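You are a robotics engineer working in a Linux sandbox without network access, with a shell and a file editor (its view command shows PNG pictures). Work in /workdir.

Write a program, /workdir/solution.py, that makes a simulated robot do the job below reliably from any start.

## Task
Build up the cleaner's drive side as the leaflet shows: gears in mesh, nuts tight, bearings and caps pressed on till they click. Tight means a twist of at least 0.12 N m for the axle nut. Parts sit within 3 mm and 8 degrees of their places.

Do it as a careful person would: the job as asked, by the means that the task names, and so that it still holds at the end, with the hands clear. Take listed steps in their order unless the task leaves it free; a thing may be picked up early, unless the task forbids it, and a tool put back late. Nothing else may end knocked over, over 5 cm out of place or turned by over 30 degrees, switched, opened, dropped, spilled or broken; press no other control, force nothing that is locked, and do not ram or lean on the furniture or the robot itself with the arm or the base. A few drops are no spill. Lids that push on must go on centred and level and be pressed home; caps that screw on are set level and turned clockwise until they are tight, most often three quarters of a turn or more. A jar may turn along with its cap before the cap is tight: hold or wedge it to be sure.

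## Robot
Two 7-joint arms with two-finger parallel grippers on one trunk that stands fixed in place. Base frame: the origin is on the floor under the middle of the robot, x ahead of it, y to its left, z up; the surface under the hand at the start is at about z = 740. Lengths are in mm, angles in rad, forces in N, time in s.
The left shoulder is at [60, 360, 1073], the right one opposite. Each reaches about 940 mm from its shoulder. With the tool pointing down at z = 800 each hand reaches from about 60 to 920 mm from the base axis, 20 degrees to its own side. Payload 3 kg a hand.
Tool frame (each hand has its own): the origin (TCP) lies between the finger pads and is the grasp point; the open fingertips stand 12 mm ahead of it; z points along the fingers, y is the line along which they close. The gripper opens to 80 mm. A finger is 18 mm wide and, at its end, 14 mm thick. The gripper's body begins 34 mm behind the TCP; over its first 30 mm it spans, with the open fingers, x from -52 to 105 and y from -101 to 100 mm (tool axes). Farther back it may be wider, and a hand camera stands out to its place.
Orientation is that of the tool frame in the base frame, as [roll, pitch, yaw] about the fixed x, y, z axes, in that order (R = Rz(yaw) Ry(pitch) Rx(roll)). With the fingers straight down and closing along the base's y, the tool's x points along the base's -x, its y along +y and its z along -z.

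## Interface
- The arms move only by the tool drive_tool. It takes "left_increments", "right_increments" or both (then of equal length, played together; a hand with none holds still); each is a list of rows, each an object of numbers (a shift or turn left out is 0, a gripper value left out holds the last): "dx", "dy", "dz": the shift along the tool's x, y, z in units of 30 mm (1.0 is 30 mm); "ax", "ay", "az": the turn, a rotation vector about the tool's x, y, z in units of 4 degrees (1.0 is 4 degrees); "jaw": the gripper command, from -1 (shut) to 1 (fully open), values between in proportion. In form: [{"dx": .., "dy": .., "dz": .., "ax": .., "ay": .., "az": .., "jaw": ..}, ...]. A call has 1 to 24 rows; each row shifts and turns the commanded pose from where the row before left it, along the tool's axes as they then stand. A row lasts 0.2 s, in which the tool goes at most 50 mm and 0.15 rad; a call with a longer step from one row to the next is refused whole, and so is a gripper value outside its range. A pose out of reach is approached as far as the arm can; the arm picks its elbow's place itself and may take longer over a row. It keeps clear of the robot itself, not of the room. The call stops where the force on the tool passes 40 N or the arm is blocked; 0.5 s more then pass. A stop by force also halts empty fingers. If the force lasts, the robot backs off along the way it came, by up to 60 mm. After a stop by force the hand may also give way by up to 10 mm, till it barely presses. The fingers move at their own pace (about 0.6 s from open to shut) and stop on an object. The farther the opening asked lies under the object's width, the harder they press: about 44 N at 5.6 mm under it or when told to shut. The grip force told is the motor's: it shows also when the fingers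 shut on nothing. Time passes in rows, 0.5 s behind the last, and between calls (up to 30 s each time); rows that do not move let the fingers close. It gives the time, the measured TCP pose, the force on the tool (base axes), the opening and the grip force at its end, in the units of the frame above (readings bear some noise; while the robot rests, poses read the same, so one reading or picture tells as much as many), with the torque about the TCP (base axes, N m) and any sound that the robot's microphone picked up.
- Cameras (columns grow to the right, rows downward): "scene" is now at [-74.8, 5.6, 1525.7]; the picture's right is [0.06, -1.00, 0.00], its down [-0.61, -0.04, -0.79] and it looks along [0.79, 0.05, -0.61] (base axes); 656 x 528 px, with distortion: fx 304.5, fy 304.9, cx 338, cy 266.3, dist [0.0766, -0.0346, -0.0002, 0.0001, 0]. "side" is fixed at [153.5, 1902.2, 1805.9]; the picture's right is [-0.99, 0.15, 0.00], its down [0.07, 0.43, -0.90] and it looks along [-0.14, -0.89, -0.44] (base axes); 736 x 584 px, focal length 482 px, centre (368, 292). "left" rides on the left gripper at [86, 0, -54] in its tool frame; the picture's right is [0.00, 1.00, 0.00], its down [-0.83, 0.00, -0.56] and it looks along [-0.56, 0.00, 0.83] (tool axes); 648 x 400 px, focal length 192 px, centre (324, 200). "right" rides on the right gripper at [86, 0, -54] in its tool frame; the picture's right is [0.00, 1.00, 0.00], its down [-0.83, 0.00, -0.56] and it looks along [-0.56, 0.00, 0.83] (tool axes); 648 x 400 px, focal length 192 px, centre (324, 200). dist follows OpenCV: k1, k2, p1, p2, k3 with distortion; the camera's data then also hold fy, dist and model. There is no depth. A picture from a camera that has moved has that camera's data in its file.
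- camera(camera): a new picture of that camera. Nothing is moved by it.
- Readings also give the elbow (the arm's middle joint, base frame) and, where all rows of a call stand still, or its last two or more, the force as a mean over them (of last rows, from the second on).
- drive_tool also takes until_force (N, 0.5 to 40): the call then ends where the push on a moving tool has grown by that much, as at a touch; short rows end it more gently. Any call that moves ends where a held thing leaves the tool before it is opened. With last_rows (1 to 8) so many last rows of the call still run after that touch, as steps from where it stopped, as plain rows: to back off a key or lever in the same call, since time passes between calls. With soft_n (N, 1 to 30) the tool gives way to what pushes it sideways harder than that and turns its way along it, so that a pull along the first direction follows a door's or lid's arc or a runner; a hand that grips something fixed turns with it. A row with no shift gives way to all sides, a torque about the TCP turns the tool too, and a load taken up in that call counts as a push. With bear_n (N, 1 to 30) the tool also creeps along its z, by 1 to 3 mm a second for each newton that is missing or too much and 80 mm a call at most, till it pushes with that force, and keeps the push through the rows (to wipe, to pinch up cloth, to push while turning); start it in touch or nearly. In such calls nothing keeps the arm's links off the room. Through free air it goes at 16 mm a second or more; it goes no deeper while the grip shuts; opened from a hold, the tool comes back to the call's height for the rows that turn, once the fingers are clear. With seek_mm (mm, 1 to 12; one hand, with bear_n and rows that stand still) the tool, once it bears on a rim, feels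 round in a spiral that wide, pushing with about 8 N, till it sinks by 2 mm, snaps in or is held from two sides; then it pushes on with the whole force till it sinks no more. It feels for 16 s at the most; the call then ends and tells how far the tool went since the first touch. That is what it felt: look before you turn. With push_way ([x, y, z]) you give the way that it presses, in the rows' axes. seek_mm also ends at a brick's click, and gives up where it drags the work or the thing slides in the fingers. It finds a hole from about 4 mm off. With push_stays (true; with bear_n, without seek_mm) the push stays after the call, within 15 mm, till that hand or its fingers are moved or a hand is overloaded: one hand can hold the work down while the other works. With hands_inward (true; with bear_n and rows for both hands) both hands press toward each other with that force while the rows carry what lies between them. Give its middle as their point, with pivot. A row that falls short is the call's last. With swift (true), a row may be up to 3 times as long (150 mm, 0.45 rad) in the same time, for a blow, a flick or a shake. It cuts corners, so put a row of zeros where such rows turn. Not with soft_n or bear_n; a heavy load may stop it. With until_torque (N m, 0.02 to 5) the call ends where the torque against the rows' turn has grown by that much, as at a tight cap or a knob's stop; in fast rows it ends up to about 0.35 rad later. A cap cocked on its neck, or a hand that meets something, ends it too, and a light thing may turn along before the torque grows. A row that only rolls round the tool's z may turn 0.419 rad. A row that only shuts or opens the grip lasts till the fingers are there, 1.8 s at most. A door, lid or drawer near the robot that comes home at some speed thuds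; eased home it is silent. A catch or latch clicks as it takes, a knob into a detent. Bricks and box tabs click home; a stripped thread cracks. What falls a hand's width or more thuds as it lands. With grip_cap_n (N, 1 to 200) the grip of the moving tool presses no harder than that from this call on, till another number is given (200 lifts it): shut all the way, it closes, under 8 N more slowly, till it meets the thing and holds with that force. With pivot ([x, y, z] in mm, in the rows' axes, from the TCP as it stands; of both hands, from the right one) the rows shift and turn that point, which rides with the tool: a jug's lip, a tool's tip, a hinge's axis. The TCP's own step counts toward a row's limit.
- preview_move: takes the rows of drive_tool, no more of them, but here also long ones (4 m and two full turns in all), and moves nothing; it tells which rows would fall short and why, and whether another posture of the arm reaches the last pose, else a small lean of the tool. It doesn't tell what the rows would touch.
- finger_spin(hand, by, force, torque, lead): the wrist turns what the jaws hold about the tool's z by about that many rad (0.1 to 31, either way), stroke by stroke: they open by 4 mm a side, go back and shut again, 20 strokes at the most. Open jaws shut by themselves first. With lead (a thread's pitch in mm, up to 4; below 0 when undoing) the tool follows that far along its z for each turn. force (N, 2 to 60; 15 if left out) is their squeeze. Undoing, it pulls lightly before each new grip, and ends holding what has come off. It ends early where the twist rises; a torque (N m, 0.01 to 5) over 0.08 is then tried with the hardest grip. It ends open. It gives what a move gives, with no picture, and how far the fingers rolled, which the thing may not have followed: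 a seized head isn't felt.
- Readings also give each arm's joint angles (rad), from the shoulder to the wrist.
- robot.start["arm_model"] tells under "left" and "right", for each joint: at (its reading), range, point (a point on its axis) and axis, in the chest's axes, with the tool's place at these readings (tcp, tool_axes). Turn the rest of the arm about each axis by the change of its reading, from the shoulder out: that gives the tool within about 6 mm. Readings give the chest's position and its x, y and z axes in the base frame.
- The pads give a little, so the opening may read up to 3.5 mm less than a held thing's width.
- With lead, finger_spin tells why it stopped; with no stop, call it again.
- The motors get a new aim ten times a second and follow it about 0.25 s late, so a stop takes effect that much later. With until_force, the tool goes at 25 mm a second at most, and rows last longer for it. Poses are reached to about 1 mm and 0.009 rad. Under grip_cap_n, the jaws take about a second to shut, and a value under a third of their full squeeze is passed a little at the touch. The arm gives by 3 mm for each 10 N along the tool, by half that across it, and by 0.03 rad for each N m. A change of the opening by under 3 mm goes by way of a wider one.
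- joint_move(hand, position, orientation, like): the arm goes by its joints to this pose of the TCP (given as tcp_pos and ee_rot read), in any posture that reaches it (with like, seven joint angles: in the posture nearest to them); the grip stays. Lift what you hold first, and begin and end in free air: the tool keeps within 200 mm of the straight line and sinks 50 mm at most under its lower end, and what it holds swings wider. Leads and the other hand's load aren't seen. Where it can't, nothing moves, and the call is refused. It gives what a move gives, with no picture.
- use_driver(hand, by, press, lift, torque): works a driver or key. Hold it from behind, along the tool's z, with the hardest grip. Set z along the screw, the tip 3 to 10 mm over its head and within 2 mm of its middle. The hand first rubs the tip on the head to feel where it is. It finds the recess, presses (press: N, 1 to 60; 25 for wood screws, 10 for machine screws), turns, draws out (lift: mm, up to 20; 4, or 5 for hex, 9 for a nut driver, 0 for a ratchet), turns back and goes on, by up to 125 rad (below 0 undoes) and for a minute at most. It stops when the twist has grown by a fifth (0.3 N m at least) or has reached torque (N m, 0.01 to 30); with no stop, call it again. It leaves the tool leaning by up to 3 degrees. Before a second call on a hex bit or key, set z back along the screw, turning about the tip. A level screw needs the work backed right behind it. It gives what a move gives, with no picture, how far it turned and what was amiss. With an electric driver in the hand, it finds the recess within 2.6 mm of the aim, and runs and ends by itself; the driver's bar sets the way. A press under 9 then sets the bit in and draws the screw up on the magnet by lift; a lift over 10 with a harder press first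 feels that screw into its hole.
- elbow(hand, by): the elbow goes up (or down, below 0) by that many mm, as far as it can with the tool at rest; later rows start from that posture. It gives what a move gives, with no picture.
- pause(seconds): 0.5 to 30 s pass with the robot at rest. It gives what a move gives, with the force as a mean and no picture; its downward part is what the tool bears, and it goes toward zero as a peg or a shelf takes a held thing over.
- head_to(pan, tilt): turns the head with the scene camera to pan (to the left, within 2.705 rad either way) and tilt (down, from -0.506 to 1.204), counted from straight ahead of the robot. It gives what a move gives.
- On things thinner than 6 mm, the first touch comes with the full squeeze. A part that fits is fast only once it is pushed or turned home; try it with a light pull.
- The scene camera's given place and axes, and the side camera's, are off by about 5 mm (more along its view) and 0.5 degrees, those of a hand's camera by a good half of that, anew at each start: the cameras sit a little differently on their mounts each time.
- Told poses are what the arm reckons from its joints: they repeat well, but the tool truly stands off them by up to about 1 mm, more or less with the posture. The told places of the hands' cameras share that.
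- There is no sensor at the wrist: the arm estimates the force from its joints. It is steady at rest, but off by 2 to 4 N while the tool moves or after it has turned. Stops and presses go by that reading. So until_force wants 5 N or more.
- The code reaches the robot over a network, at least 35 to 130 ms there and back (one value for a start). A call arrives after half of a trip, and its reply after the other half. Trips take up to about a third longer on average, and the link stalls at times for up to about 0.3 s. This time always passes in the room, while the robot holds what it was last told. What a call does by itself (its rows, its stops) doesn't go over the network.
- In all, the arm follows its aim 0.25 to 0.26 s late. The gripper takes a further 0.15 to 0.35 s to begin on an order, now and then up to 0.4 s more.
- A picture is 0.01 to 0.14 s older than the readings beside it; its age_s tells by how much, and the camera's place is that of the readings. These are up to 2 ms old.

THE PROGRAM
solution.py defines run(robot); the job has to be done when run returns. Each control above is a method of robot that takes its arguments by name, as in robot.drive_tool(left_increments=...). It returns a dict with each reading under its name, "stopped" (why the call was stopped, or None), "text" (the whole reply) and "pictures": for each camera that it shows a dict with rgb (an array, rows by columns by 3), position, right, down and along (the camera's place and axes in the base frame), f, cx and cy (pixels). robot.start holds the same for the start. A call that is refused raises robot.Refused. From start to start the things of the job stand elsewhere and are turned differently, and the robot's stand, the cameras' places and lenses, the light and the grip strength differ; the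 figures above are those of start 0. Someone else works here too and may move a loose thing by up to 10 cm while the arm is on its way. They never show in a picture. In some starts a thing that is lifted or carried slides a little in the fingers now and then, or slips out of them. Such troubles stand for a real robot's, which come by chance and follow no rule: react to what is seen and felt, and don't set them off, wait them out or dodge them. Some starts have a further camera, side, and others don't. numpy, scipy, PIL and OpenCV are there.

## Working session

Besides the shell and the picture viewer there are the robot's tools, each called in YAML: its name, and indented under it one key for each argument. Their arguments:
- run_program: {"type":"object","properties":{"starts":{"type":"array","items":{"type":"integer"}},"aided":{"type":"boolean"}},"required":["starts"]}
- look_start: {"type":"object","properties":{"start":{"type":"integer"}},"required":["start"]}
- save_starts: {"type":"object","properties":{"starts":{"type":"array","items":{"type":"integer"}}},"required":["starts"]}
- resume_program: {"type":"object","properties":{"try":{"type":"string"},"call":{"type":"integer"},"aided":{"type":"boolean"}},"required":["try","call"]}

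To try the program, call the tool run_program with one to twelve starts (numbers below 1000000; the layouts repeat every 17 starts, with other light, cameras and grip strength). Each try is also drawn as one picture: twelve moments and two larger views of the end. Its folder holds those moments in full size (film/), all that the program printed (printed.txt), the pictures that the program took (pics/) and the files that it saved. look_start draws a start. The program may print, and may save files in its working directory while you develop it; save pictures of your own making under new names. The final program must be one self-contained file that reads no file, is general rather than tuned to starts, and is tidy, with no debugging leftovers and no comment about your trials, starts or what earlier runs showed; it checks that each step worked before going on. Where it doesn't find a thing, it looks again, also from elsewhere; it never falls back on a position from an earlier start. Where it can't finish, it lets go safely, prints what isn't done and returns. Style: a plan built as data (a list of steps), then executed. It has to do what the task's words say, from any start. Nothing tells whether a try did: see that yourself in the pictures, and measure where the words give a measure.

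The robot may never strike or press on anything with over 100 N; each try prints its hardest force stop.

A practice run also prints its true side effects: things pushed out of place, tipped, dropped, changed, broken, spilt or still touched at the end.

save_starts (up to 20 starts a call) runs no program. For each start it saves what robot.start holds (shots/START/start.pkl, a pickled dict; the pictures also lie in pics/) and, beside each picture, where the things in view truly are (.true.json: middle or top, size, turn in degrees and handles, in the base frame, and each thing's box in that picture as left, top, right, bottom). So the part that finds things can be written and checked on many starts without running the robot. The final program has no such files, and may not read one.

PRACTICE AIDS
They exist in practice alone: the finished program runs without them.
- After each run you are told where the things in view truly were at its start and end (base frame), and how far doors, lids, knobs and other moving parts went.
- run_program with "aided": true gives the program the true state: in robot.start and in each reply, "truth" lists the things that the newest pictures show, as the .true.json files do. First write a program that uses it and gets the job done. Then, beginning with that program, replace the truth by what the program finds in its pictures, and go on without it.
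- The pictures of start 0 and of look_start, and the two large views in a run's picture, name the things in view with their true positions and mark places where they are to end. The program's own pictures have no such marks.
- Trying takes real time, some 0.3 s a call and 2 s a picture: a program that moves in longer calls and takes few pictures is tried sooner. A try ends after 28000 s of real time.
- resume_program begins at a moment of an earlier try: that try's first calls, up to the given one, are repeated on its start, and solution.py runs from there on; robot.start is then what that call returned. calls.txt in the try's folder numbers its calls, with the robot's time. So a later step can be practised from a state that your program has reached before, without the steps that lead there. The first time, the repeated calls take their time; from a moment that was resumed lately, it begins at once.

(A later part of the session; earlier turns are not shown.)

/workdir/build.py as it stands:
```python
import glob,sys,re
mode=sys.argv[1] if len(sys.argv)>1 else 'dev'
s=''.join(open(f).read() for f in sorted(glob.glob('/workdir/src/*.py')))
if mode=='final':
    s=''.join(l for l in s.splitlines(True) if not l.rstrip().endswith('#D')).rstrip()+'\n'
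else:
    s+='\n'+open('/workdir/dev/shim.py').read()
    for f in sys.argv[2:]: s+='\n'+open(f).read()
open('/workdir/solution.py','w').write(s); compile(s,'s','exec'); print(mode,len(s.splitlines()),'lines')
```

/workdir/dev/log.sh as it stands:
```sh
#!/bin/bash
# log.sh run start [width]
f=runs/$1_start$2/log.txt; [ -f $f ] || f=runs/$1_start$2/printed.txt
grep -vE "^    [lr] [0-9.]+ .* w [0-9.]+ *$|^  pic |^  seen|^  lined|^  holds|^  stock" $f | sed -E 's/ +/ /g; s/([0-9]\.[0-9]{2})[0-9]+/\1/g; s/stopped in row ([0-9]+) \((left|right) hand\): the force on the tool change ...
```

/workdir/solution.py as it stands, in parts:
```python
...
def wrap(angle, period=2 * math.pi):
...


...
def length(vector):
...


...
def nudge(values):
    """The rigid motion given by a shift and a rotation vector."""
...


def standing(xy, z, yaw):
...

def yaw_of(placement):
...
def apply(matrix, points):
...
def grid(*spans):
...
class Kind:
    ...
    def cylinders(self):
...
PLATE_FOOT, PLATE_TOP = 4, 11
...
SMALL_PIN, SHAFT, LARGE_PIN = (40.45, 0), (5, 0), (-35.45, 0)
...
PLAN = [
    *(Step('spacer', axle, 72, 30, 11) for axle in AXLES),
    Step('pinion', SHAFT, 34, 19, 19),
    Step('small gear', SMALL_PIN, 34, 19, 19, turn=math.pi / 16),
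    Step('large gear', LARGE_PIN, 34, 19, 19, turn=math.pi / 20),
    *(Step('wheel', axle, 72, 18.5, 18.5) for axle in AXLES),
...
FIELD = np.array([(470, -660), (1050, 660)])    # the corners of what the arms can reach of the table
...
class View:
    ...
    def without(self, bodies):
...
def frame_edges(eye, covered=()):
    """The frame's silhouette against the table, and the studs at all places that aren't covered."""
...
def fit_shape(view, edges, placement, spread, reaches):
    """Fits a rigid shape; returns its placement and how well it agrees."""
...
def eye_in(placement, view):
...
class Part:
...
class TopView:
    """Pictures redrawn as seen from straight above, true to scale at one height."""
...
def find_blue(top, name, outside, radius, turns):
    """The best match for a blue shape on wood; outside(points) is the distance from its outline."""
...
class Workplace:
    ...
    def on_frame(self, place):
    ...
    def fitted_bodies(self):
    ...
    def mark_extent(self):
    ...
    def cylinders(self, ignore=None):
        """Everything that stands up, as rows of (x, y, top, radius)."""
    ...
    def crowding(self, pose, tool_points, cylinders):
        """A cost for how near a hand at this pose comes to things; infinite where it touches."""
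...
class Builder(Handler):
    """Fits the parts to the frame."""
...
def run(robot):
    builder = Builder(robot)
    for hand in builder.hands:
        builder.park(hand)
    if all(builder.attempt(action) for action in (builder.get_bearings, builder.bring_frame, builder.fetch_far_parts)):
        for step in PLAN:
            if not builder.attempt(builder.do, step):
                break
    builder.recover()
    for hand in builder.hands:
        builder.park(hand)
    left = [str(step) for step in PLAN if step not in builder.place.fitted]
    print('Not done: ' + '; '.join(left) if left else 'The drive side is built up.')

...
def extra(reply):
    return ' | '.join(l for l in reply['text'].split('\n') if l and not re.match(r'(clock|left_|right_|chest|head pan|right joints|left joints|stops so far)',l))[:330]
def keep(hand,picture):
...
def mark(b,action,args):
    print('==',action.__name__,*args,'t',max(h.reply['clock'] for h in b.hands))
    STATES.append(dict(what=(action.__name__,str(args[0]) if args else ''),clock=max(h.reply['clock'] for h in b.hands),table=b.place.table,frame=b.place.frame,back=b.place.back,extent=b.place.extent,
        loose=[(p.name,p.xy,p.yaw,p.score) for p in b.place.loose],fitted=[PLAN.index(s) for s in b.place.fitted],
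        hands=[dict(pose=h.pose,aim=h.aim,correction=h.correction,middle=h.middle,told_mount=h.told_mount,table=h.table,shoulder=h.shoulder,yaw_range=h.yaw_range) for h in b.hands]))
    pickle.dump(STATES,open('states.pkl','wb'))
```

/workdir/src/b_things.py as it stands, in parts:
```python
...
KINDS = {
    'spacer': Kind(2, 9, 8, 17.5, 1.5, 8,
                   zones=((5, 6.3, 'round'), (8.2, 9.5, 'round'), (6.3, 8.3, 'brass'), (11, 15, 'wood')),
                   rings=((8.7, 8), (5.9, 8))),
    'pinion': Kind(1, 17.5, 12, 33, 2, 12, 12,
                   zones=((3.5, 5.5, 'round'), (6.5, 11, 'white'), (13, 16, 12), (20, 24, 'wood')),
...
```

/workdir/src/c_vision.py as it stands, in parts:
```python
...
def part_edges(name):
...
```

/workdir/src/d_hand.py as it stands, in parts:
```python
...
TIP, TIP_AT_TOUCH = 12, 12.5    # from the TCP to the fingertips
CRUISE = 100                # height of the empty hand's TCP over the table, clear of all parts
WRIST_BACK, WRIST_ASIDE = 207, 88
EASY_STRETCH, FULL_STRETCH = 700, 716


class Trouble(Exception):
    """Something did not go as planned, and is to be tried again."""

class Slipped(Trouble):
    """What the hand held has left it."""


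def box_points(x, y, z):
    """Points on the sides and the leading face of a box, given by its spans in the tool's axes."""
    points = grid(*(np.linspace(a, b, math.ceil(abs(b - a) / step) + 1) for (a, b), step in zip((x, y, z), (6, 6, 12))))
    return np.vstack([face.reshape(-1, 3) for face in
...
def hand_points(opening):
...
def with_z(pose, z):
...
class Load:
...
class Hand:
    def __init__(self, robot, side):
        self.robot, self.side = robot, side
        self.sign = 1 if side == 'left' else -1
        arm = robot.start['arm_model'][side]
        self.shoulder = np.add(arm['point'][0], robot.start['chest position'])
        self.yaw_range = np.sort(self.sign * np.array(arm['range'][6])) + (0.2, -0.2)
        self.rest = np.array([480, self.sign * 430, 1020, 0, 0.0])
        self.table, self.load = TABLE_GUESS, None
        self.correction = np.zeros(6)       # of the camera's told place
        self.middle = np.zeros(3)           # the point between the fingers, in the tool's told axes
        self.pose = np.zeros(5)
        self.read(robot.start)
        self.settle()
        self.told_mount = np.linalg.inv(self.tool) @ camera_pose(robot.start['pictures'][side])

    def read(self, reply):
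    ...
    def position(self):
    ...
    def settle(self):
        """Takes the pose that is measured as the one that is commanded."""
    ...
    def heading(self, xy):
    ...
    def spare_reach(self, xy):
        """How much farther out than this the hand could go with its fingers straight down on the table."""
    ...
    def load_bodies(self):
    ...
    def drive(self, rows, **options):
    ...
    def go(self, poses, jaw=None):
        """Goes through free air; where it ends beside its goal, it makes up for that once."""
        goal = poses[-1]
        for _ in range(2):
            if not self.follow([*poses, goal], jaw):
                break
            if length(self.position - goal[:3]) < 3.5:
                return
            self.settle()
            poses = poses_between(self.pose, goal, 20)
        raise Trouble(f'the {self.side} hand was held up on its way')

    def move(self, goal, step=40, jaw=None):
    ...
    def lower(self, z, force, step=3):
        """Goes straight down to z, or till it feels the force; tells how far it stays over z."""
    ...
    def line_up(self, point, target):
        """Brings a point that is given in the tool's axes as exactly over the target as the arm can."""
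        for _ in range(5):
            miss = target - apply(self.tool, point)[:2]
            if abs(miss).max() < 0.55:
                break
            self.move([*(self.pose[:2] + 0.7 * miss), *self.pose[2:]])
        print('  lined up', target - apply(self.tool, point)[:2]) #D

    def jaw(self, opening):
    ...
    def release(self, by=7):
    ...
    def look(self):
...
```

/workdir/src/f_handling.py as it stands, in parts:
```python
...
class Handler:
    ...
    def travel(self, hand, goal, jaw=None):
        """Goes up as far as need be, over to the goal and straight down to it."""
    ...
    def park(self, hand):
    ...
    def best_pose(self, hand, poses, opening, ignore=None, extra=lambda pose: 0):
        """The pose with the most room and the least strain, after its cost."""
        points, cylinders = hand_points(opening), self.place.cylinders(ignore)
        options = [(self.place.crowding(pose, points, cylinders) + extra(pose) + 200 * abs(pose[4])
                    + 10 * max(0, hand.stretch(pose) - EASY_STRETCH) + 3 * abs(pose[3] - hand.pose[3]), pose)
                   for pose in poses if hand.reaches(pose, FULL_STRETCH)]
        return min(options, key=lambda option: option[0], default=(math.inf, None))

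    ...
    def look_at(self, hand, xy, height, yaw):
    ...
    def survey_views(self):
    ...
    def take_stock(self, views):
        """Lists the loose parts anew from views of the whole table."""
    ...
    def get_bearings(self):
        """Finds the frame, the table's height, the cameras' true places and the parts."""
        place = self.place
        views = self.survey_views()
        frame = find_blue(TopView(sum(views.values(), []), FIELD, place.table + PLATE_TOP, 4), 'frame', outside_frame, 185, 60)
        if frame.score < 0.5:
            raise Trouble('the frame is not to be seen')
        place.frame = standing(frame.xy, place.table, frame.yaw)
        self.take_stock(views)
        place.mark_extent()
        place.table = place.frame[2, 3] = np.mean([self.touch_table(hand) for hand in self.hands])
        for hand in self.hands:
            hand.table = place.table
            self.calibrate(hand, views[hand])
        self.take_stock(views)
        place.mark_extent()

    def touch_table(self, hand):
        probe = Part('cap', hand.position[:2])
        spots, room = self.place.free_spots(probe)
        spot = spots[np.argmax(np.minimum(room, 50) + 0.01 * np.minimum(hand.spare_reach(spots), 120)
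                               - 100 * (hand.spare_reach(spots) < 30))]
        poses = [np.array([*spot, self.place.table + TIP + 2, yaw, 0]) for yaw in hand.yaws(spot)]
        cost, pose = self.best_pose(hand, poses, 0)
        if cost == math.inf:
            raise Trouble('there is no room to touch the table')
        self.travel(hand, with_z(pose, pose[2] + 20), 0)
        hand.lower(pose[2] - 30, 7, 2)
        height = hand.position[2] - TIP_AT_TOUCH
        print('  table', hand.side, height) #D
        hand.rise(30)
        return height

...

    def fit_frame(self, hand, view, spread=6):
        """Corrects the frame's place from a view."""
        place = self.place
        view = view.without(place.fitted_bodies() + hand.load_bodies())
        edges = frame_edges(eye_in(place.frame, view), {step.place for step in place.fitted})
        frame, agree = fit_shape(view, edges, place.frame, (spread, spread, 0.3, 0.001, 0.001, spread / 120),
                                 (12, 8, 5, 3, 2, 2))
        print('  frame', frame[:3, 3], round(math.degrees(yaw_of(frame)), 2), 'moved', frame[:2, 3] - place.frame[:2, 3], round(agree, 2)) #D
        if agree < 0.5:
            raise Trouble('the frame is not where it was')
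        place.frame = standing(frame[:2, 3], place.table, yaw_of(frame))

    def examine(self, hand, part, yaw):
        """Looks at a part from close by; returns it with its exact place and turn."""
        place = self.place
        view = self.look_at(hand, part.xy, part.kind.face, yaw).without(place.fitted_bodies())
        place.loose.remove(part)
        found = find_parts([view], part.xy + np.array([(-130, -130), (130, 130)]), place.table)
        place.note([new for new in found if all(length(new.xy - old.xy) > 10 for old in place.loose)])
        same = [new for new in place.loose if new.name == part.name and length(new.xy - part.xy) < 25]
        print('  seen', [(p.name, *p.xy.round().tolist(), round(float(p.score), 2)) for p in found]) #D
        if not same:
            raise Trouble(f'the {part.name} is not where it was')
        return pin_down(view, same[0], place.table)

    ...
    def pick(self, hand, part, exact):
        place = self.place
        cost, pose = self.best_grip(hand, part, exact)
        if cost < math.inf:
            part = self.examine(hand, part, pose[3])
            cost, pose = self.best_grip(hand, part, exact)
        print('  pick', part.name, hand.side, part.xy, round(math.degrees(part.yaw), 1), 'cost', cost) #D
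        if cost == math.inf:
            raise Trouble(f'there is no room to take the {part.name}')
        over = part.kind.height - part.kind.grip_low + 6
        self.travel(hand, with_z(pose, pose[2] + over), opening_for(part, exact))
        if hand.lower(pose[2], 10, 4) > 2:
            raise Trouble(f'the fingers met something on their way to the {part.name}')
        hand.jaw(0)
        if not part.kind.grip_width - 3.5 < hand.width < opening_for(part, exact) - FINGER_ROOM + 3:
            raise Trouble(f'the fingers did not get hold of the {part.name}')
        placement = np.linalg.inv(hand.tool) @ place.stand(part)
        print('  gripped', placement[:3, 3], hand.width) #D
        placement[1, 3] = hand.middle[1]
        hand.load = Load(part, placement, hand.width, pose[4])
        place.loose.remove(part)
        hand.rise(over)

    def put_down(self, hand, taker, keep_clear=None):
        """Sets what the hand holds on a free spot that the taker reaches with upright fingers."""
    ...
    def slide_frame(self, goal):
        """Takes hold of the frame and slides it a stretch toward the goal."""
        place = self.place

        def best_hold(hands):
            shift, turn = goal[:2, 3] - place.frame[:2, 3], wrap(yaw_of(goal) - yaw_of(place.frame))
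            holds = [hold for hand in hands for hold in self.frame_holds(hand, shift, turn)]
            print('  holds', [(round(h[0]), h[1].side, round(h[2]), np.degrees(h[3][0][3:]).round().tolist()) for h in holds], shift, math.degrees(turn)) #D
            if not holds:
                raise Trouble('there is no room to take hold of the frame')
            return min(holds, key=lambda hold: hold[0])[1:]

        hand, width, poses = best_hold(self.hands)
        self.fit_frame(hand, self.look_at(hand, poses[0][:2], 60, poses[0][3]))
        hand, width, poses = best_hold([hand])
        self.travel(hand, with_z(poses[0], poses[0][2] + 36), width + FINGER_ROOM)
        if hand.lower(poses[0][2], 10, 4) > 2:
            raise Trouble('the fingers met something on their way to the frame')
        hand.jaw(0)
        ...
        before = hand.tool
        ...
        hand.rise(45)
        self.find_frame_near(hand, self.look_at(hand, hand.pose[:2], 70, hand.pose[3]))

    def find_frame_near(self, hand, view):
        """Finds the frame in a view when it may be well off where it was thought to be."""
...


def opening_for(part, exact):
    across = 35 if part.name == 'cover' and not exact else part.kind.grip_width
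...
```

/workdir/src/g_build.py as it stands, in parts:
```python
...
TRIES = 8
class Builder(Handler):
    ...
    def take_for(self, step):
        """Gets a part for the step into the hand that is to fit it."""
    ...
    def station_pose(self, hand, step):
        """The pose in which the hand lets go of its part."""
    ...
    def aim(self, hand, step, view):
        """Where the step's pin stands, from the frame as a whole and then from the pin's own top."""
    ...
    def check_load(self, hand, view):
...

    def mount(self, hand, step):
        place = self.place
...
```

```bash
cd /workdir && ls runs | tail -12; ls runs/016_start7; head -8 runs/016_start7/calls.txt | cut -c1-200; tail -5 runs/016_start7/calls.txt | cut -c1-200; dev/log.sh 016 7 220 | tail -40
```

```text
011_start8
012_start0
013_start0
014_start0
015_start0
016_start7
017_start0
017_start11
017_start13
017_start5
017_start6
017_start8
calls.txt
film
film.png
pics
pics.pkl
printed.txt
solution.py
1 2.8 s drive_tool
2 5.8 s drive_tool
3 11.2 s drive_tool
4 12.8 s drive_tool
5 12.9 s camera
6 15.9 s drive_tool
7 16.0 s camera
8 19.4 s drive_tool
269 535.6 s drive_tool
270 536.6 s drive_tool
271 537.8 s drive_tool
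272 539.0 s drive_tool
273 546.0 s drive_tool
 seated [ 0.62 0.51 -1.11] 0.75
== do bearing at (90.9, 0)
 pinned bearing [ 697.32 -229.89] [0.32 0.11] 1.0
 pick bearing right [ 697.32 -229.89] -0.0 cost 1.81e-11
 r 516.8 [ 697.3 -228.6 14.9] [-0. 0.] f [0.1, 0.7, 0.1] w 39.2 {'until_force': 10} 
 gripped [ 0.02 -1.29 14.9 ] 24.8
 station bearing at (90.9, 0) 102.10 [709.4 -33.39 816.1 0.02 0. ]
 frame [722.85 55.03 740.18] -98.64 moved [-0.11 -1.46] 0.83
 pin [-0.16 -0.07] 0.42
 station bearing at (90.9, 0) 102.04 [709.21 -34.84 816.1 0.02 0. ]
 in hand [ 0.02 0. 14.9 ] [-0.02 -1.16 -0.19] 0.67
 frame [723.66 55.09 740.03] -98.63 moved [0.8 0.06] 0.88
 pin [0. 0.] 0.0
 r 528.5 [709.7 -34. 78.3] [1.2 0. ] f [-0.7, -0.5, 0.8] w 24.8 {'until_force': 9} 
 left 2.40
 r 535.6 [709.7 -34.8 76.2] [1.2 0. ] f [-8.9, -4.2, 22.4] w 13.0 {'until_force': 33} heard: snap
 pressed 64.19
the right hand was held up on its way: trying again
== do bearing at (90.9, 0)
 pick bearing left [624. 70.] 0.0 cost inf
there is no room to take the bearing: trying again
== do bearing at (90.9, 0)
 pick bearing left [624. 70.] 0.0 cost inf
there is no room to take the bearing: trying again
== do bearing at (90.9, 0)
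 pick bearing left [624. 70.] 0.0 cost inf
there is no room to take the bearing: trying again
== do bearing at (90.9, 0)
 pick bearing left [624. 70.] 0.0 cost inf
there is no room to take the bearing: trying again
== do bearing at (90.9, 0)
 pick bearing left [624. 70.] 0.0 cost inf
there is no room to take the bearing: trying again
== do bearing at (90.9, 0)
 pick bearing left [624. 70.] 0.0 cost inf
there is no room to take the bearing: trying again
== do bearing at (90.9, 0)
 pick bearing left [624. 70.] 0.0 cost inf
there is no room to take the bearing: trying again
Not done: bearing at (90.9, 0); bearing at (-90.9, 0); nut at (90.9, 0); nut at (-90.9, 0); roller at (163, 0); roller at (-163, 0); cover at (5, 0); cap at (163, 0); cap at (-163, 0); cap at (5, 42); cap at (5, -42)
```

```bash
cd /workdir && dev/log.sh 017 6 260 | grep -n -A28 "== do spacer" | head -70; ls pics
```

```text
49:== do spacer at (90.9, 0) t 297.1
50- pinned spacer [ 812.05 -241.23] [ 0.05 -0.23] 0.93
51- pick spacer right [ 812.05 -241.23] 0.0 cost 1.81
52- r 312.9 [ 812.1 -238.9 14.1] [-70. 0.] f [1.1, -1.5, 2.1] w 28.6 {'until_force': 10} 
53- gripped [-2.46 -0.83 14.11] 16.7
54- station spacer at (90.9, 0) 68.63 [729.58 -13.08 784.51 -1.23 0. ]
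55- frame [731.07 76.01 740.38] -90.63 moved [0.13 0.6 ] 0.72
56- pin [-0.27 0.55] 0.67
57- station spacer at (90.9, 0) 68.64 [729.53 -12.47 784.51 -1.24 0. ]
58- in hand [-2.46 -0.28 14.11] [-0.05 0.14 0.01] 0.54
59- frame [730.76 75.68 740.64] -90.52 moved [-0.3 -0.33] 0.78
60- pin [0. 0.] 0.0
61- r 325.6 [728.6 -12.7 76.5] [-71.1 0. ] f [0.3, 1.4, -0.2] w 16.7 {'until_force': 9} TOUCH8
62- left 32.39
63-the spacer does not go onto its place: trying again
64:== do spacer at (90.9, 0) t 325.6
65- r 332.0 [ 719.1 -147.1 14.3] [-50.7 0. ] f [-0.7, 1.2, 0.8] w 16.7 {'until_force': 7} 
66- pinned spacer [ 721.65 -149.14] [0.23 0.05] 0.96
67- pick spacer right [ 721.65 -149.14] -0.0 cost 0.06
68- r 340.7 [ 722.3 -148.6 14.2] [-50. 0.] f [0.4, -0.2, -0.5] w 28.6 {'until_force': 10} 
69- gripped [-0.03 -0.86 14.2 ] 16.7
70- station spacer at (90.9, 0) 67.71 [730.13 -15.02 784.6 -0.88 0. ]
71- frame [730.99 75.49 740.34] -90.63 moved [ 0.22 -0.19] 0.76
72- pin [-0.35 0.18] 0.42
73- station spacer at (90.9, 0) 67.69 [730.18 -15.21 784.6 -0.88 0. ]
74- in hand [-0.03 -0.28 14.2 ] [-0.57 1.22 -0.03] 0.67
75- frame [731.05 75.38 740.36] -90.55 moved [ 0.07 -0.11] 0.8
76- pin [0. 0.] 0.0
77- r 351.2 [730.7 -15.1 77.4] [-50.6 0. ] f [-2.0, 1.6, -0.1] w 16.7 {'until_force': 9} TOUCH8
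78- left 33.20
79-the spacer does not go onto its place: trying again
80:== do spacer at (90.9, 0) t 351.2
81- r 357.7 [ 720.2 -149.2 14.1] [-50.9 0. ] f [0.6, -0.6, 0.6] w 16.7 {'until_force': 7} TOUCH6
82- pinned spacer [ 721.12 -148.9 ] [ 0.13 -0.54] 1.0
83- pick spacer right [ 721.12 -148.9 ] 0.0 cost 0.02
84- r 366.1 [ 721.2 -150.1 13.7] [-50. 0.] f [0.0, -0.8, 1.8] w 28.6 {'until_force': 10} 
85- gripped [-0.09 0.24 13.4 ] 17.0
86- station spacer at (90.9, 0) 75.89 [730.35 -15.27 783.8 -0.88 0. ]
87- frame [731.1 75.26 740.15] -90.55 moved [ 0.05 -0.12] 0.74
88- pin [-0.14 -0.33] 0.42
89- station spacer at (90.9, 0) 75.86 [730.4 -15.39 783.8 -0.88 0. ]
90- in hand [-0.09 -0.28 13.4 ] [-0.03 0.72 0.06] 0.46
91- frame [731.12 75.39 740.26] -90.58 moved [0.02 0.12] 0.81
92- pin [0. 0.] 0.0
93- r 376.1 [730.3 -14.9 76.6] [-50.6 0. ] f [0.4, -0.5, 3.4] w 17.0 {'until_force': 9} TOUCH7
94- left 33.20
95-the spacer does not go onto its place: trying again
96:== do spacer at (90.9, 0) t 376.1
97- r 382.5 [ 720.6 -149.8 13.2] [-50.5 0. ] f [-0.6, 1.4, 3.1] w 17.0 {'until_force': 7} 
98- pinned spacer [ 720.75 -149.77] [0.32 0.28] 0.96
99- pick spacer right [ 720.75 -149.77] 0.0 cost 0.04
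100- r 391.7 [ 720.8 -150.3 12.8] [-50. 0.] f [-2.7, 0.7, 1.0] w 28.9 {'until_force': 10} 
101- gripped [ 0.55 0.32 12.9 ] 17.0
102- station spacer at (90.9, 0) 82.59 [730.76 -15.75 783.3 -0.88 0. ]
103- frame [731.1 76.13 740.42] -90.64 moved [-0.01 0.74] 0.74
104- pin [-0.17 0.14] 0.75
105- station spacer at (90.9, 0) 82.56 [730.66 -15.01 783.3 -0.88 0. ]
106- in hand [ 0.55 -0.28 12.9 ] [-0.79 0.98 0.01] 0.71
107- frame [731.07 75.53 740.19] -90.51 moved [-0.03 -0.6 ] 0.77
108- pin [0. 0.] 0.0
109- r 403.1 [730.4 -15.4 76.7] [-50.7 0. ] f [-2.1, 0.0, 0.0] w 17.0 {'until_force': 9} TOUCH8
110- left 33.79
111-the spacer does not go onto its place: trying again
112:== do spacer at (90.9, 0) t 403.1
113- r 409.4 [ 720.6 -149.3 12.8] [-50.6 0. ] f [0.6, 1.8, 2.2] w 17.0 {'until_force': 7} 
114- pinned spacer [ 720.22 -148.73] [ 0.18 -0.68] 1.0
115- pick spacer right [ 720.22 -148.73] 0.0 cost 0.05
116- r 418.2 [ 719.7 -147.8 12.9] [-50. 0.] f [-0.7, -0.3, -1.0] w 28.9 {'until_force': 10} 
117- gripped [-0.92 -0.25 13.01] 17.0
118- station spacer at (90.9, 0) 80.83 [729.9 -14.48 783.41 -0.88 0. ]
a.png
b.png
leaf.png
scenes0.png
scenes1.png
scenes2.png
```

View /workdir/pics/leaf.png

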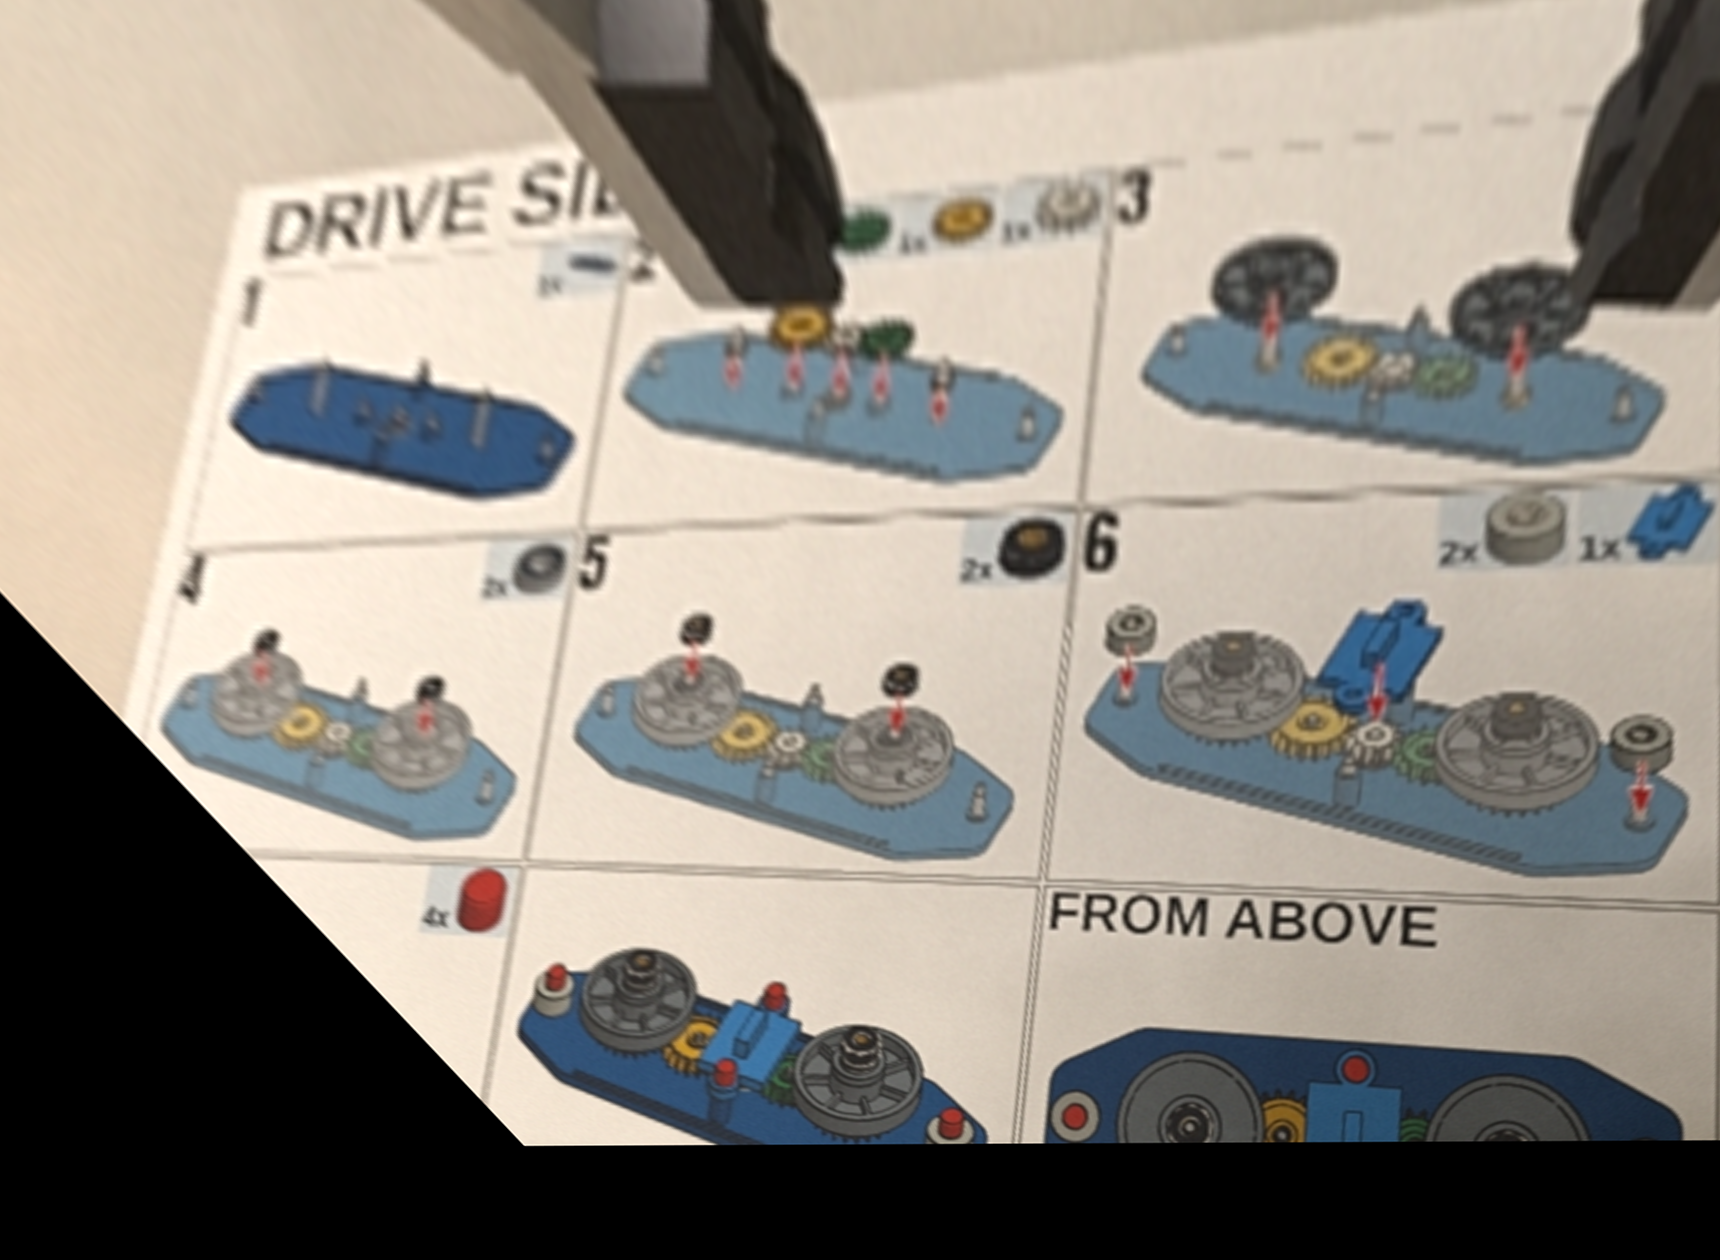

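```bash
cd /workdir && dev/log.sh 017 0 200 | cut -c1-170 | tail -32; echo; dev/log.sh 017 13 200 | cut -c1-170| tail -12
```

```text
 frame thought [ 750.44 -122.7 ] -86.09 rough [746.44 -22.7 ] 86.0 0.45
 frame [746.29 -23.7 740.32] -91.37 moved [-0.15 -1. ] 0.24
the frame is not where it was: trying again
== bring_frame t 185.6
 frame goal [ 0. -100.] 0.0 []
 frame [749.05 -20.51 740.49] -92.6 moved [2.61 2.19] 0.2
the frame is not where it was: trying again
== bring_frame t 189.8
 frame goal [ 0. -100.] 0.0 []
 frame [746.96 -20.97 740.18] -91.71 moved [0.52 1.73] 0.22
the frame is not where it was: trying again
== bring_frame t 193.0
 frame goal [ 0. -100.] 0.0 []
 frame [748.5 -21.34 740.18] -91.94 moved [2.06 1.36] 0.17
the frame is not where it was: trying again
== bring_frame t 196.0
 frame goal [ 0. -100.] 0.0 []
 frame [748.22 -22.01 740.17] -92.78 moved [1.78 0.69] 0.2
the frame is not where it was: trying again
== bring_frame t 198.9
 frame goal [ 0. -100.] 0.0 []
 frame [749.08 -19.12 740.47] -91.96 moved [2.63 3.59] 0.22
the frame is not where it was: trying again
== bring_frame t 202.0
 frame goal [ 0. -100.] 0.0 []
 frame [748.12 -21.78 740.26] -92.64 moved [1.68 0.93] 0.19
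the frame is not where it was: trying again
== bring_frame t 204.9
 frame goal [ 0. -100.] 0.0 []
 frame [747.55 -21.58 740.48] -92.35 moved [1.11 1.13] 0.17
the frame is not where it was: trying again
Not done: spacer at (90.9, 0); spacer at (-90.9, 0); pinion at (5, 0); small gear at (40.45, 0); large gear at (-35.45, 0); wheel at (90.9, 0); wheel at (-90.9, 0); beari

 File "<frozen runpy>", line 88, in _run_code
 File "solution.py", line 1447, in run
 builder.recover()
 ~~~~~~~~~~~~~~~^^
 File "solution.py", line 1415, in recover
 self.put_down(hand, hand)
 ~~~~~~~~~~~~~^^^^^^^^^^^^
 File "solution.py", line 1128, in put_down
 raise Trouble(f'there is no room to put the {part.name} down')
<run_path>.Trouble: there is no room to put the small gear down
```

```bash
cd /workdir && python3 - <<'EOF'
import re
def sub(f,a,b,n=1):
    s=open(f).read(); assert s.count(a)>=1,(f,a); assert n==0 or s.count(a)==n,(f,a,s.count(a)); open(f,'w').write(s.replace(a,b))
H='src/d_hand.py'
sub(H,'''            if length(self.position - goal[:3]) < 3.5:
                return
''','''            miss = np.linalg.inv(self.aim) @ self.tool
            if length(miss[:3, 3]) < 3.5:
                self.aim = self.aim @ nudge(TRIM * np.append(miss[:3, 3], Rotation.from_matrix(miss[:3, :3]).as_rotvec()))
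                return
''')
sub(H,'''EASY_STRETCH, FULL_STRETCH = 700, 716
''','''EASY_STRETCH, FULL_STRETCH = 700, 716
TRIM = 0.6                  # the share of a miss that the next move makes up for
''')
sub(H,'''        for _ in range(5):
            miss = target - apply(self.tool, point)[:2]
            if abs(miss).max() < 0.55:
                break
            self.move([*(self.pose[:2] + 0.7 * miss), *self.pose[2:]])
''','''        for _ in range(5):
            if abs(target - apply(self.tool, point)[:2]).max() < 0.55:
                break
            self.move([*(target - (self.tool[:3, :3] @ point)[:2]), *self.pose[2:]])
''')
sub(H,'''class Slipped(Trouble):
    """What the hand held has left it."""
''','''class Slipped(Trouble):
    """What the hand held has left it."""


class FrameLost(Trouble):
    """The frame is not where it was thought to be."""
''')
F='src/f_handling.py'
sub(F,'''        points, cylinders = hand_points(opening), self.place.cylinders(ignore)
        options = [(self.place.crowding(pose, points, cylinders) + extra(pose) + 200 * abs(pose[4])
''','''        points, cylinders = hand_points(opening), self.place.cylinders(ignore)
        slack = 2.5 if hand.load else 0     # a load is set down by feel
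        options = [(self.place.crowding(with_z(pose, pose[2] + slack), points, cylinders) + extra(pose) + 200 * abs(pose[4])
''')
sub(F,'''        self.travel(hand, with_z(pose, pose[2] + 20), 0)
        hand.lower(pose[2] - 30, 7, 2)
''','''        hand.jaw(0)
        self.travel(hand, with_z(pose, pose[2] + 20))
        hand.lower(pose[2] - 30, 7, 2)
''')
s=open(F).read()
a=s.index('    def fit_frame(self'); b=s.index('    def examine(self')
s=s[:a]+'''    def fit_frame(self, hand, view):
        """Corrects the frame's place from a view."""
        place = self.place
        view = view.without(place.fitted_bodies() + hand.load_bodies())
        edges = frame_edges(eye_in(place.frame, view), {step.place for step in place.fitted})
        for u, v, turn in sorted(grid((0, -12, 12), (0, -10, 10), (0, -0.09, 0.09, -0.18, 0.18)).reshape(-1, 3),
                                 key=lambda guess: length(guess * (1, 1, 100))):
            frame, agree = fit_shape(view, edges, place.frame @ standing((u, v), 0, turn),
                                     (6, 6, 0.3, 0.001, 0.001, 0.05), (12, 8, 5, 3, 2, 2))
            print('  frame', frame[:3, 3], round(math.degrees(yaw_of(frame)), 2), 'moved', frame[:2, 3] - place.frame[:2, 3], round(agree, 2)) #D
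            if agree > 0.6:
                place.frame = standing(frame[:2, 3], place.table, yaw_of(frame))
                return
        raise FrameLost('the frame is not where it was')

    def seek_frame(self, views):
        """Finds the frame roughly in views of the whole table; it keeps the nearer of its two directions."""
        place = self.place
        found = find_blue(TopView(sum(views.values(), []), FIELD, place.table + PLATE_TOP, 4), 'frame', outside_frame, 185, 60)
        print('  frame sought', found.xy, math.degrees(found.yaw), found.score) #D
        if found.score < (0.2 if place.fitted else 0.5):
            raise FrameLost('the frame is not to be seen')
        yaw = 0 if place.frame is None else yaw_of(place.frame)
        place.frame = standing(found.xy, place.table, yaw + wrap(found.yaw - yaw, math.pi))

    def refind_frame(self):
        views = self.survey_views()
        self.seek_frame(views)
        middle = self.place.on_frame(SHAFT)
        hand = max(self.hands, key=lambda hand: hand.spare_reach(middle))
        self.fit_frame(hand, self.look_at(hand, middle, 90, hand.heading(middle) - hand.sign * math.pi))
        self.take_stock(views)

'''+s[b:]
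a=s.index("        frame = find_blue(TopView(sum(views.values(), []), FIELD, place.table + PLATE_TOP, 4), 'frame', outside_frame, 185, 60)\n        if frame.score"); b=s.index('        self.take_stock(views)\n        place.mark_extent()\n        place.table')
s=s[:a]+'        self.seek_frame(views)\n'+s[b:]
a=s.index('    def find_frame_near'); b=s.index('def opening_for')
s=s[:a].rstrip()+'\n\n\n'+s[b:]
s=s.replace('self.find_frame_near(hand,','self.fit_frame(hand,')
open(F,'w').write(s)
EOF
cat > dev/shim.py <<'EOF'
import pickle, builtins, traceback
np.set_printoptions(suppress=True,linewidth=200,precision=2)
PICS=[]
def print(*a):
    with open('log.txt','a') as f: builtins.print(*a,file=f)
    if a and isinstance(a[0],str) and a[0].startswith(('Not done','The drive')): builtins.print(a[0][:110])
def extra(reply):
    return ' | '.join(l for l in reply['text'].split('\n') if l and not re.match(r'(clock|left_|right_|chest|head pan|right joints|left joints|stops so far)',l))[:420]
def keep(hand,picture):
    import sys
    f=sys._getframe(2)
    d=dict(picture); d['rgb']=None
    pl=BUILDER[0].place if BUILDER else None
    d.update(side=hand.side,mount=hand.told_mount,corr=hand.correction.copy(),w=hand.width,table=hand.table,clock=hand.reply['clock'],who=f.f_code.co_name+'<'+f.f_back.f_code.co_name,
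      load=hand.load and (hand.load.part.name,hand.load.placement.copy()),frame=pl and pl.frame,fitted=pl and [PLAN.index(s) for s in pl.fitted])
    PICS.append(d); print('  pic',len(PICS)-1,d['who'])
    pickle.dump(PICS,open('pics.pkl','wb'))

STATES=[]; BUILDER=[]
def mark(b,action,args):
    BUILDER[:]=[b]
    print('==',len(STATES),action.__name__,*args,'t',max(h.reply['clock'] for h in b.hands))
    STATES.append(dict(what=(action.__name__,str(args[0]) if args else ''),clock=max(h.reply['clock'] for h in b.hands),table=b.place.table,frame=b.place.frame,back=b.place.back,extent=b.place.extent,
        loose=[(p.name,p.xy,p.yaw,p.score) for p in b.place.loose],fitted=[PLAN.index(s) for s in b.place.fitted],
        hands=[dict(pose=h.pose,aim=h.aim,correction=h.correction,middle=h.middle,told_mount=h.told_mount,table=h.table,shoulder=h.shoulder,yaw_range=h.yaw_range,
                    _load=h.load and (h.load.part.name,h.load.placement,h.load.width,h.load.pitch)) for h in b.hands]))
    pickle.dump(STATES,open('states.pkl','wb'))

def restored(robot,S):
    """a Builder in the state S"""
    class Fake:
        start=dict(robot.start)
    Fake.start.update({'arm_model':{s:{'point':[[0,0,0]],'range':[[0,1]]*7} for s in('left','right')},'chest position':[0,0,0],
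        'pictures':{s:dict(position=[0,0,0],right=[1,0,0],down=[0,1,0],along=[0,0,1]) for s in('left','right')}})
    b=Builder(Fake); P=b.place
    P.table,P.frame,P.back,P.extent=S['table'],S['frame'],S['back'],S['extent']
    P.loose=[Part(*p) for p in S['loose']]; P.fitted=[PLAN[i] for i in S['fitted']]
    for h,d in zip(b.hands,S['hands']):
        d=dict(d); L=d.pop('_load',None); h.__dict__.update(d); h.robot=robot
        if L: h.load=Load(Part(L[0],np.zeros(2),0,1),*L[1:])
    BUILDER[:]=[b]
    return b
EOF
cat > dev/resume.py <<'EOF'
# resume.py RUN STATE [extra.py] : builds solution.py for resume_program; prints try and call
import sys,glob,pickle,base64,subprocess,os
d=glob.glob(f'/workdir/runs/{sys.argv[1]}*')[0]; S=pickle.load(open(d+'/states.pkl','rb'))[int(sys.argv[2])]
calls=[l.split() for l in open(d+'/calls.txt')]
n=[c[0] for c in calls if c[3]!='camera' and float(c[1])<=S['clock']+0.051][-1]
body='''
STATE=pickle.loads(__import__('base64').b64decode(%r))
def run(robot):
    builder=restored(robot,STATE)
    builder.build()
'''%base64.b64encode(pickle.dumps(S))
if len(sys.argv)>3: body+=open(sys.argv[3]).read()
open('/tmp/res_extra.py','w').write(body)
subprocess.run(['python3','/workdir/build.py','dev','/tmp/res_extra.py'])
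print(os.path.basename(d),'call',n,S['what'],S['clock'],[c for c in calls if c[0]==n])
EOF
```

```text
(no output)
```

```bash
cd /workdir && python3 - <<'EOF'
G='src/g_build.py'
s=open(G).read()
a=s.index('    def mount(self')
s=s[:a]+'''    def feed(self, hand, step, z):
        """Lowers the part along its pin till the hand is at z, feeling for the way where it is held up."""
        kind = KINDS[step.name]
        twists = iter(2 * math.pi / (kind.fold or 1) * np.array([1 / 3, -2 / 3, 5 / 6]))
        for _ in range(5):
            left = hand.lower(z, 9)
            print('  left', left) #D
            if left < (4 if step.finish else 2.5):
                return
            if kind.teeth and step.name != 'pinion' and left < kind.height * (step.name != 'wheel') + 12 * (step.name == 'wheel') + 1.5:
                hand.move(with_z(hand.pose, hand.position[2] + 1.5))
                hand.move(hand.pose + (0, 0, 0, next(twists, 0.1), 0))
            else:
                hand.drive([{}] * 3, bear_n=10, seek_mm=3)
        raise Trouble(f'the {step.name} does not go onto its place')

    def mount(self, hand, step):
        place = self.place
        pose = self.station_pose(hand, step)
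        target = self.aim(hand, step, self.look_at(hand, pose[:2], step.entry, pose[3]))
        pose = self.station_pose(hand, step)
        self.travel(hand, with_z(pose, pose[2] + step.entry - step.let_go + 5))
        view = hand.look()
        self.check_load(hand, view)
        hand.line_up(hand.load.placement[:3, 3], target)
        mark(self, self.feed, (step,)) #D
        self.feed(hand, step, pose[2])
        left = hand.position[2] - pose[2]
        if step.finish == 'tighten':
            self.tighten(hand, step)
        else:
            hand.release(6)
        top = place.table + step.let_go + KINDS[step.name].height
        if step.finish == 'press':
            hand.move(with_z(hand.pose, top + TIP + max(left, 0) + 4))
            hand.jaw(13 if step.name == 'bearing' else 0)
            hand.lower(top + TIP - 12, 7, 2)
            print('  press from', hand.position[2] - TIP - place.table) #D
            hand.drive([{}] * 8, bear_n=30)
            print('  pressed', hand.position[2] - TIP - place.table) #D
        place.fitted.append(step)
        hand.move(with_z(hand.pose, max(top, place.table + step.entry) + TIP + 12))
        hand.jaw(60)
        view = hand.look()
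        seat = place.seat(step)
        placement, agree = fit_shape(view, part_edges(step.name), seat, (0.3, 0.3, 4, 0.001, 0.001, 0.001), (6, 4, 2.5, 2))
        print('  seated', placement[:3, 3] - seat[:3, 3], round(agree, 2)) #D

    def tighten(self, hand, step):
        hand.lower(hand.position[2] - 2, 6, 1)
        hand.load = None
        start = hand.position[2]
        for _ in range(4):
            reply = hand.read(hand.robot.finger_spin(hand=hand.side, by=31, force=15, torque=0.2, lead=1.25))
            print('  spin', reply['clock'], hand.position[2] - self.place.table, hand.width, reply['stopped'], extra(reply)) #D
            hand.settle()
            if reply['stopped'] or hand.position[2] - start < -7.5 or _ == 2:
                break

    def recover(self, trouble):
        """Gets the hands free and clear after something went wrong."""
        lost = False
        for hand in self.hands:
            if hand.load and hand.width < hand.load.width - 4:
                hand.load, lost = None, True
            if hand.load:
                hand.move(with_z(hand.pose, max(hand.pose[2], self.place.table + 130)), 15)
                self.put_down(hand, hand)
            elif hand.pose[2] < self.place.table + CRUISE:
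                hand.release()
                hand.move(with_z(hand.pose, self.place.table + CRUISE), 15)
        if isinstance(trouble, FrameLost) and self.place.extent is not None:
            self.refind_frame()
        elif lost:
            self.take_stock(self.survey_views())

    def do(self, step):
        self.mount(self.take_for(step), step)

    def attempt(self, action, *args):
        """Carries an action out, anew after each trouble; tells whether it got done."""
        trouble = None
        for _ in range(TRIES):
            try:
                if trouble:
                    self.recover(trouble)
                mark(self, action, args) #D
                action(*args)
                return True
            except Trouble as new_trouble:
                trouble = new_trouble
                print(f'{trouble}: trying again')
        return False

    def withdraw(self):
        self.recover(None)
        for hand in self.hands:
            self.park(hand)

    def build(self):
        actions = [(self.withdraw,), (self.get_bearings,), (self.bring_frame,), (self.fetch_far_parts,),
                   *((self.do, step) for step in PLAN if step not in self.place.fitted)]
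        all(self.attempt(*action) for action in actions)
        self.attempt(self.withdraw)
        left = [str(step) for step in PLAN if step not in self.place.fitted]
        print('Not done: ' + '; '.join(left) if left else 'The drive side is built up.')


def run(robot):
    Builder(robot).build()
'''
open(G,'w').write(s)
s=open('dev/resume.py').read()
s=s.replace("    builder.build()\n","    builder.get_bearings=lambda:None\n    builder.build()\n")
open('dev/resume.py','w').write(s)
EOF
python3 build.py dev
```

```text
dev 1517 lines
```

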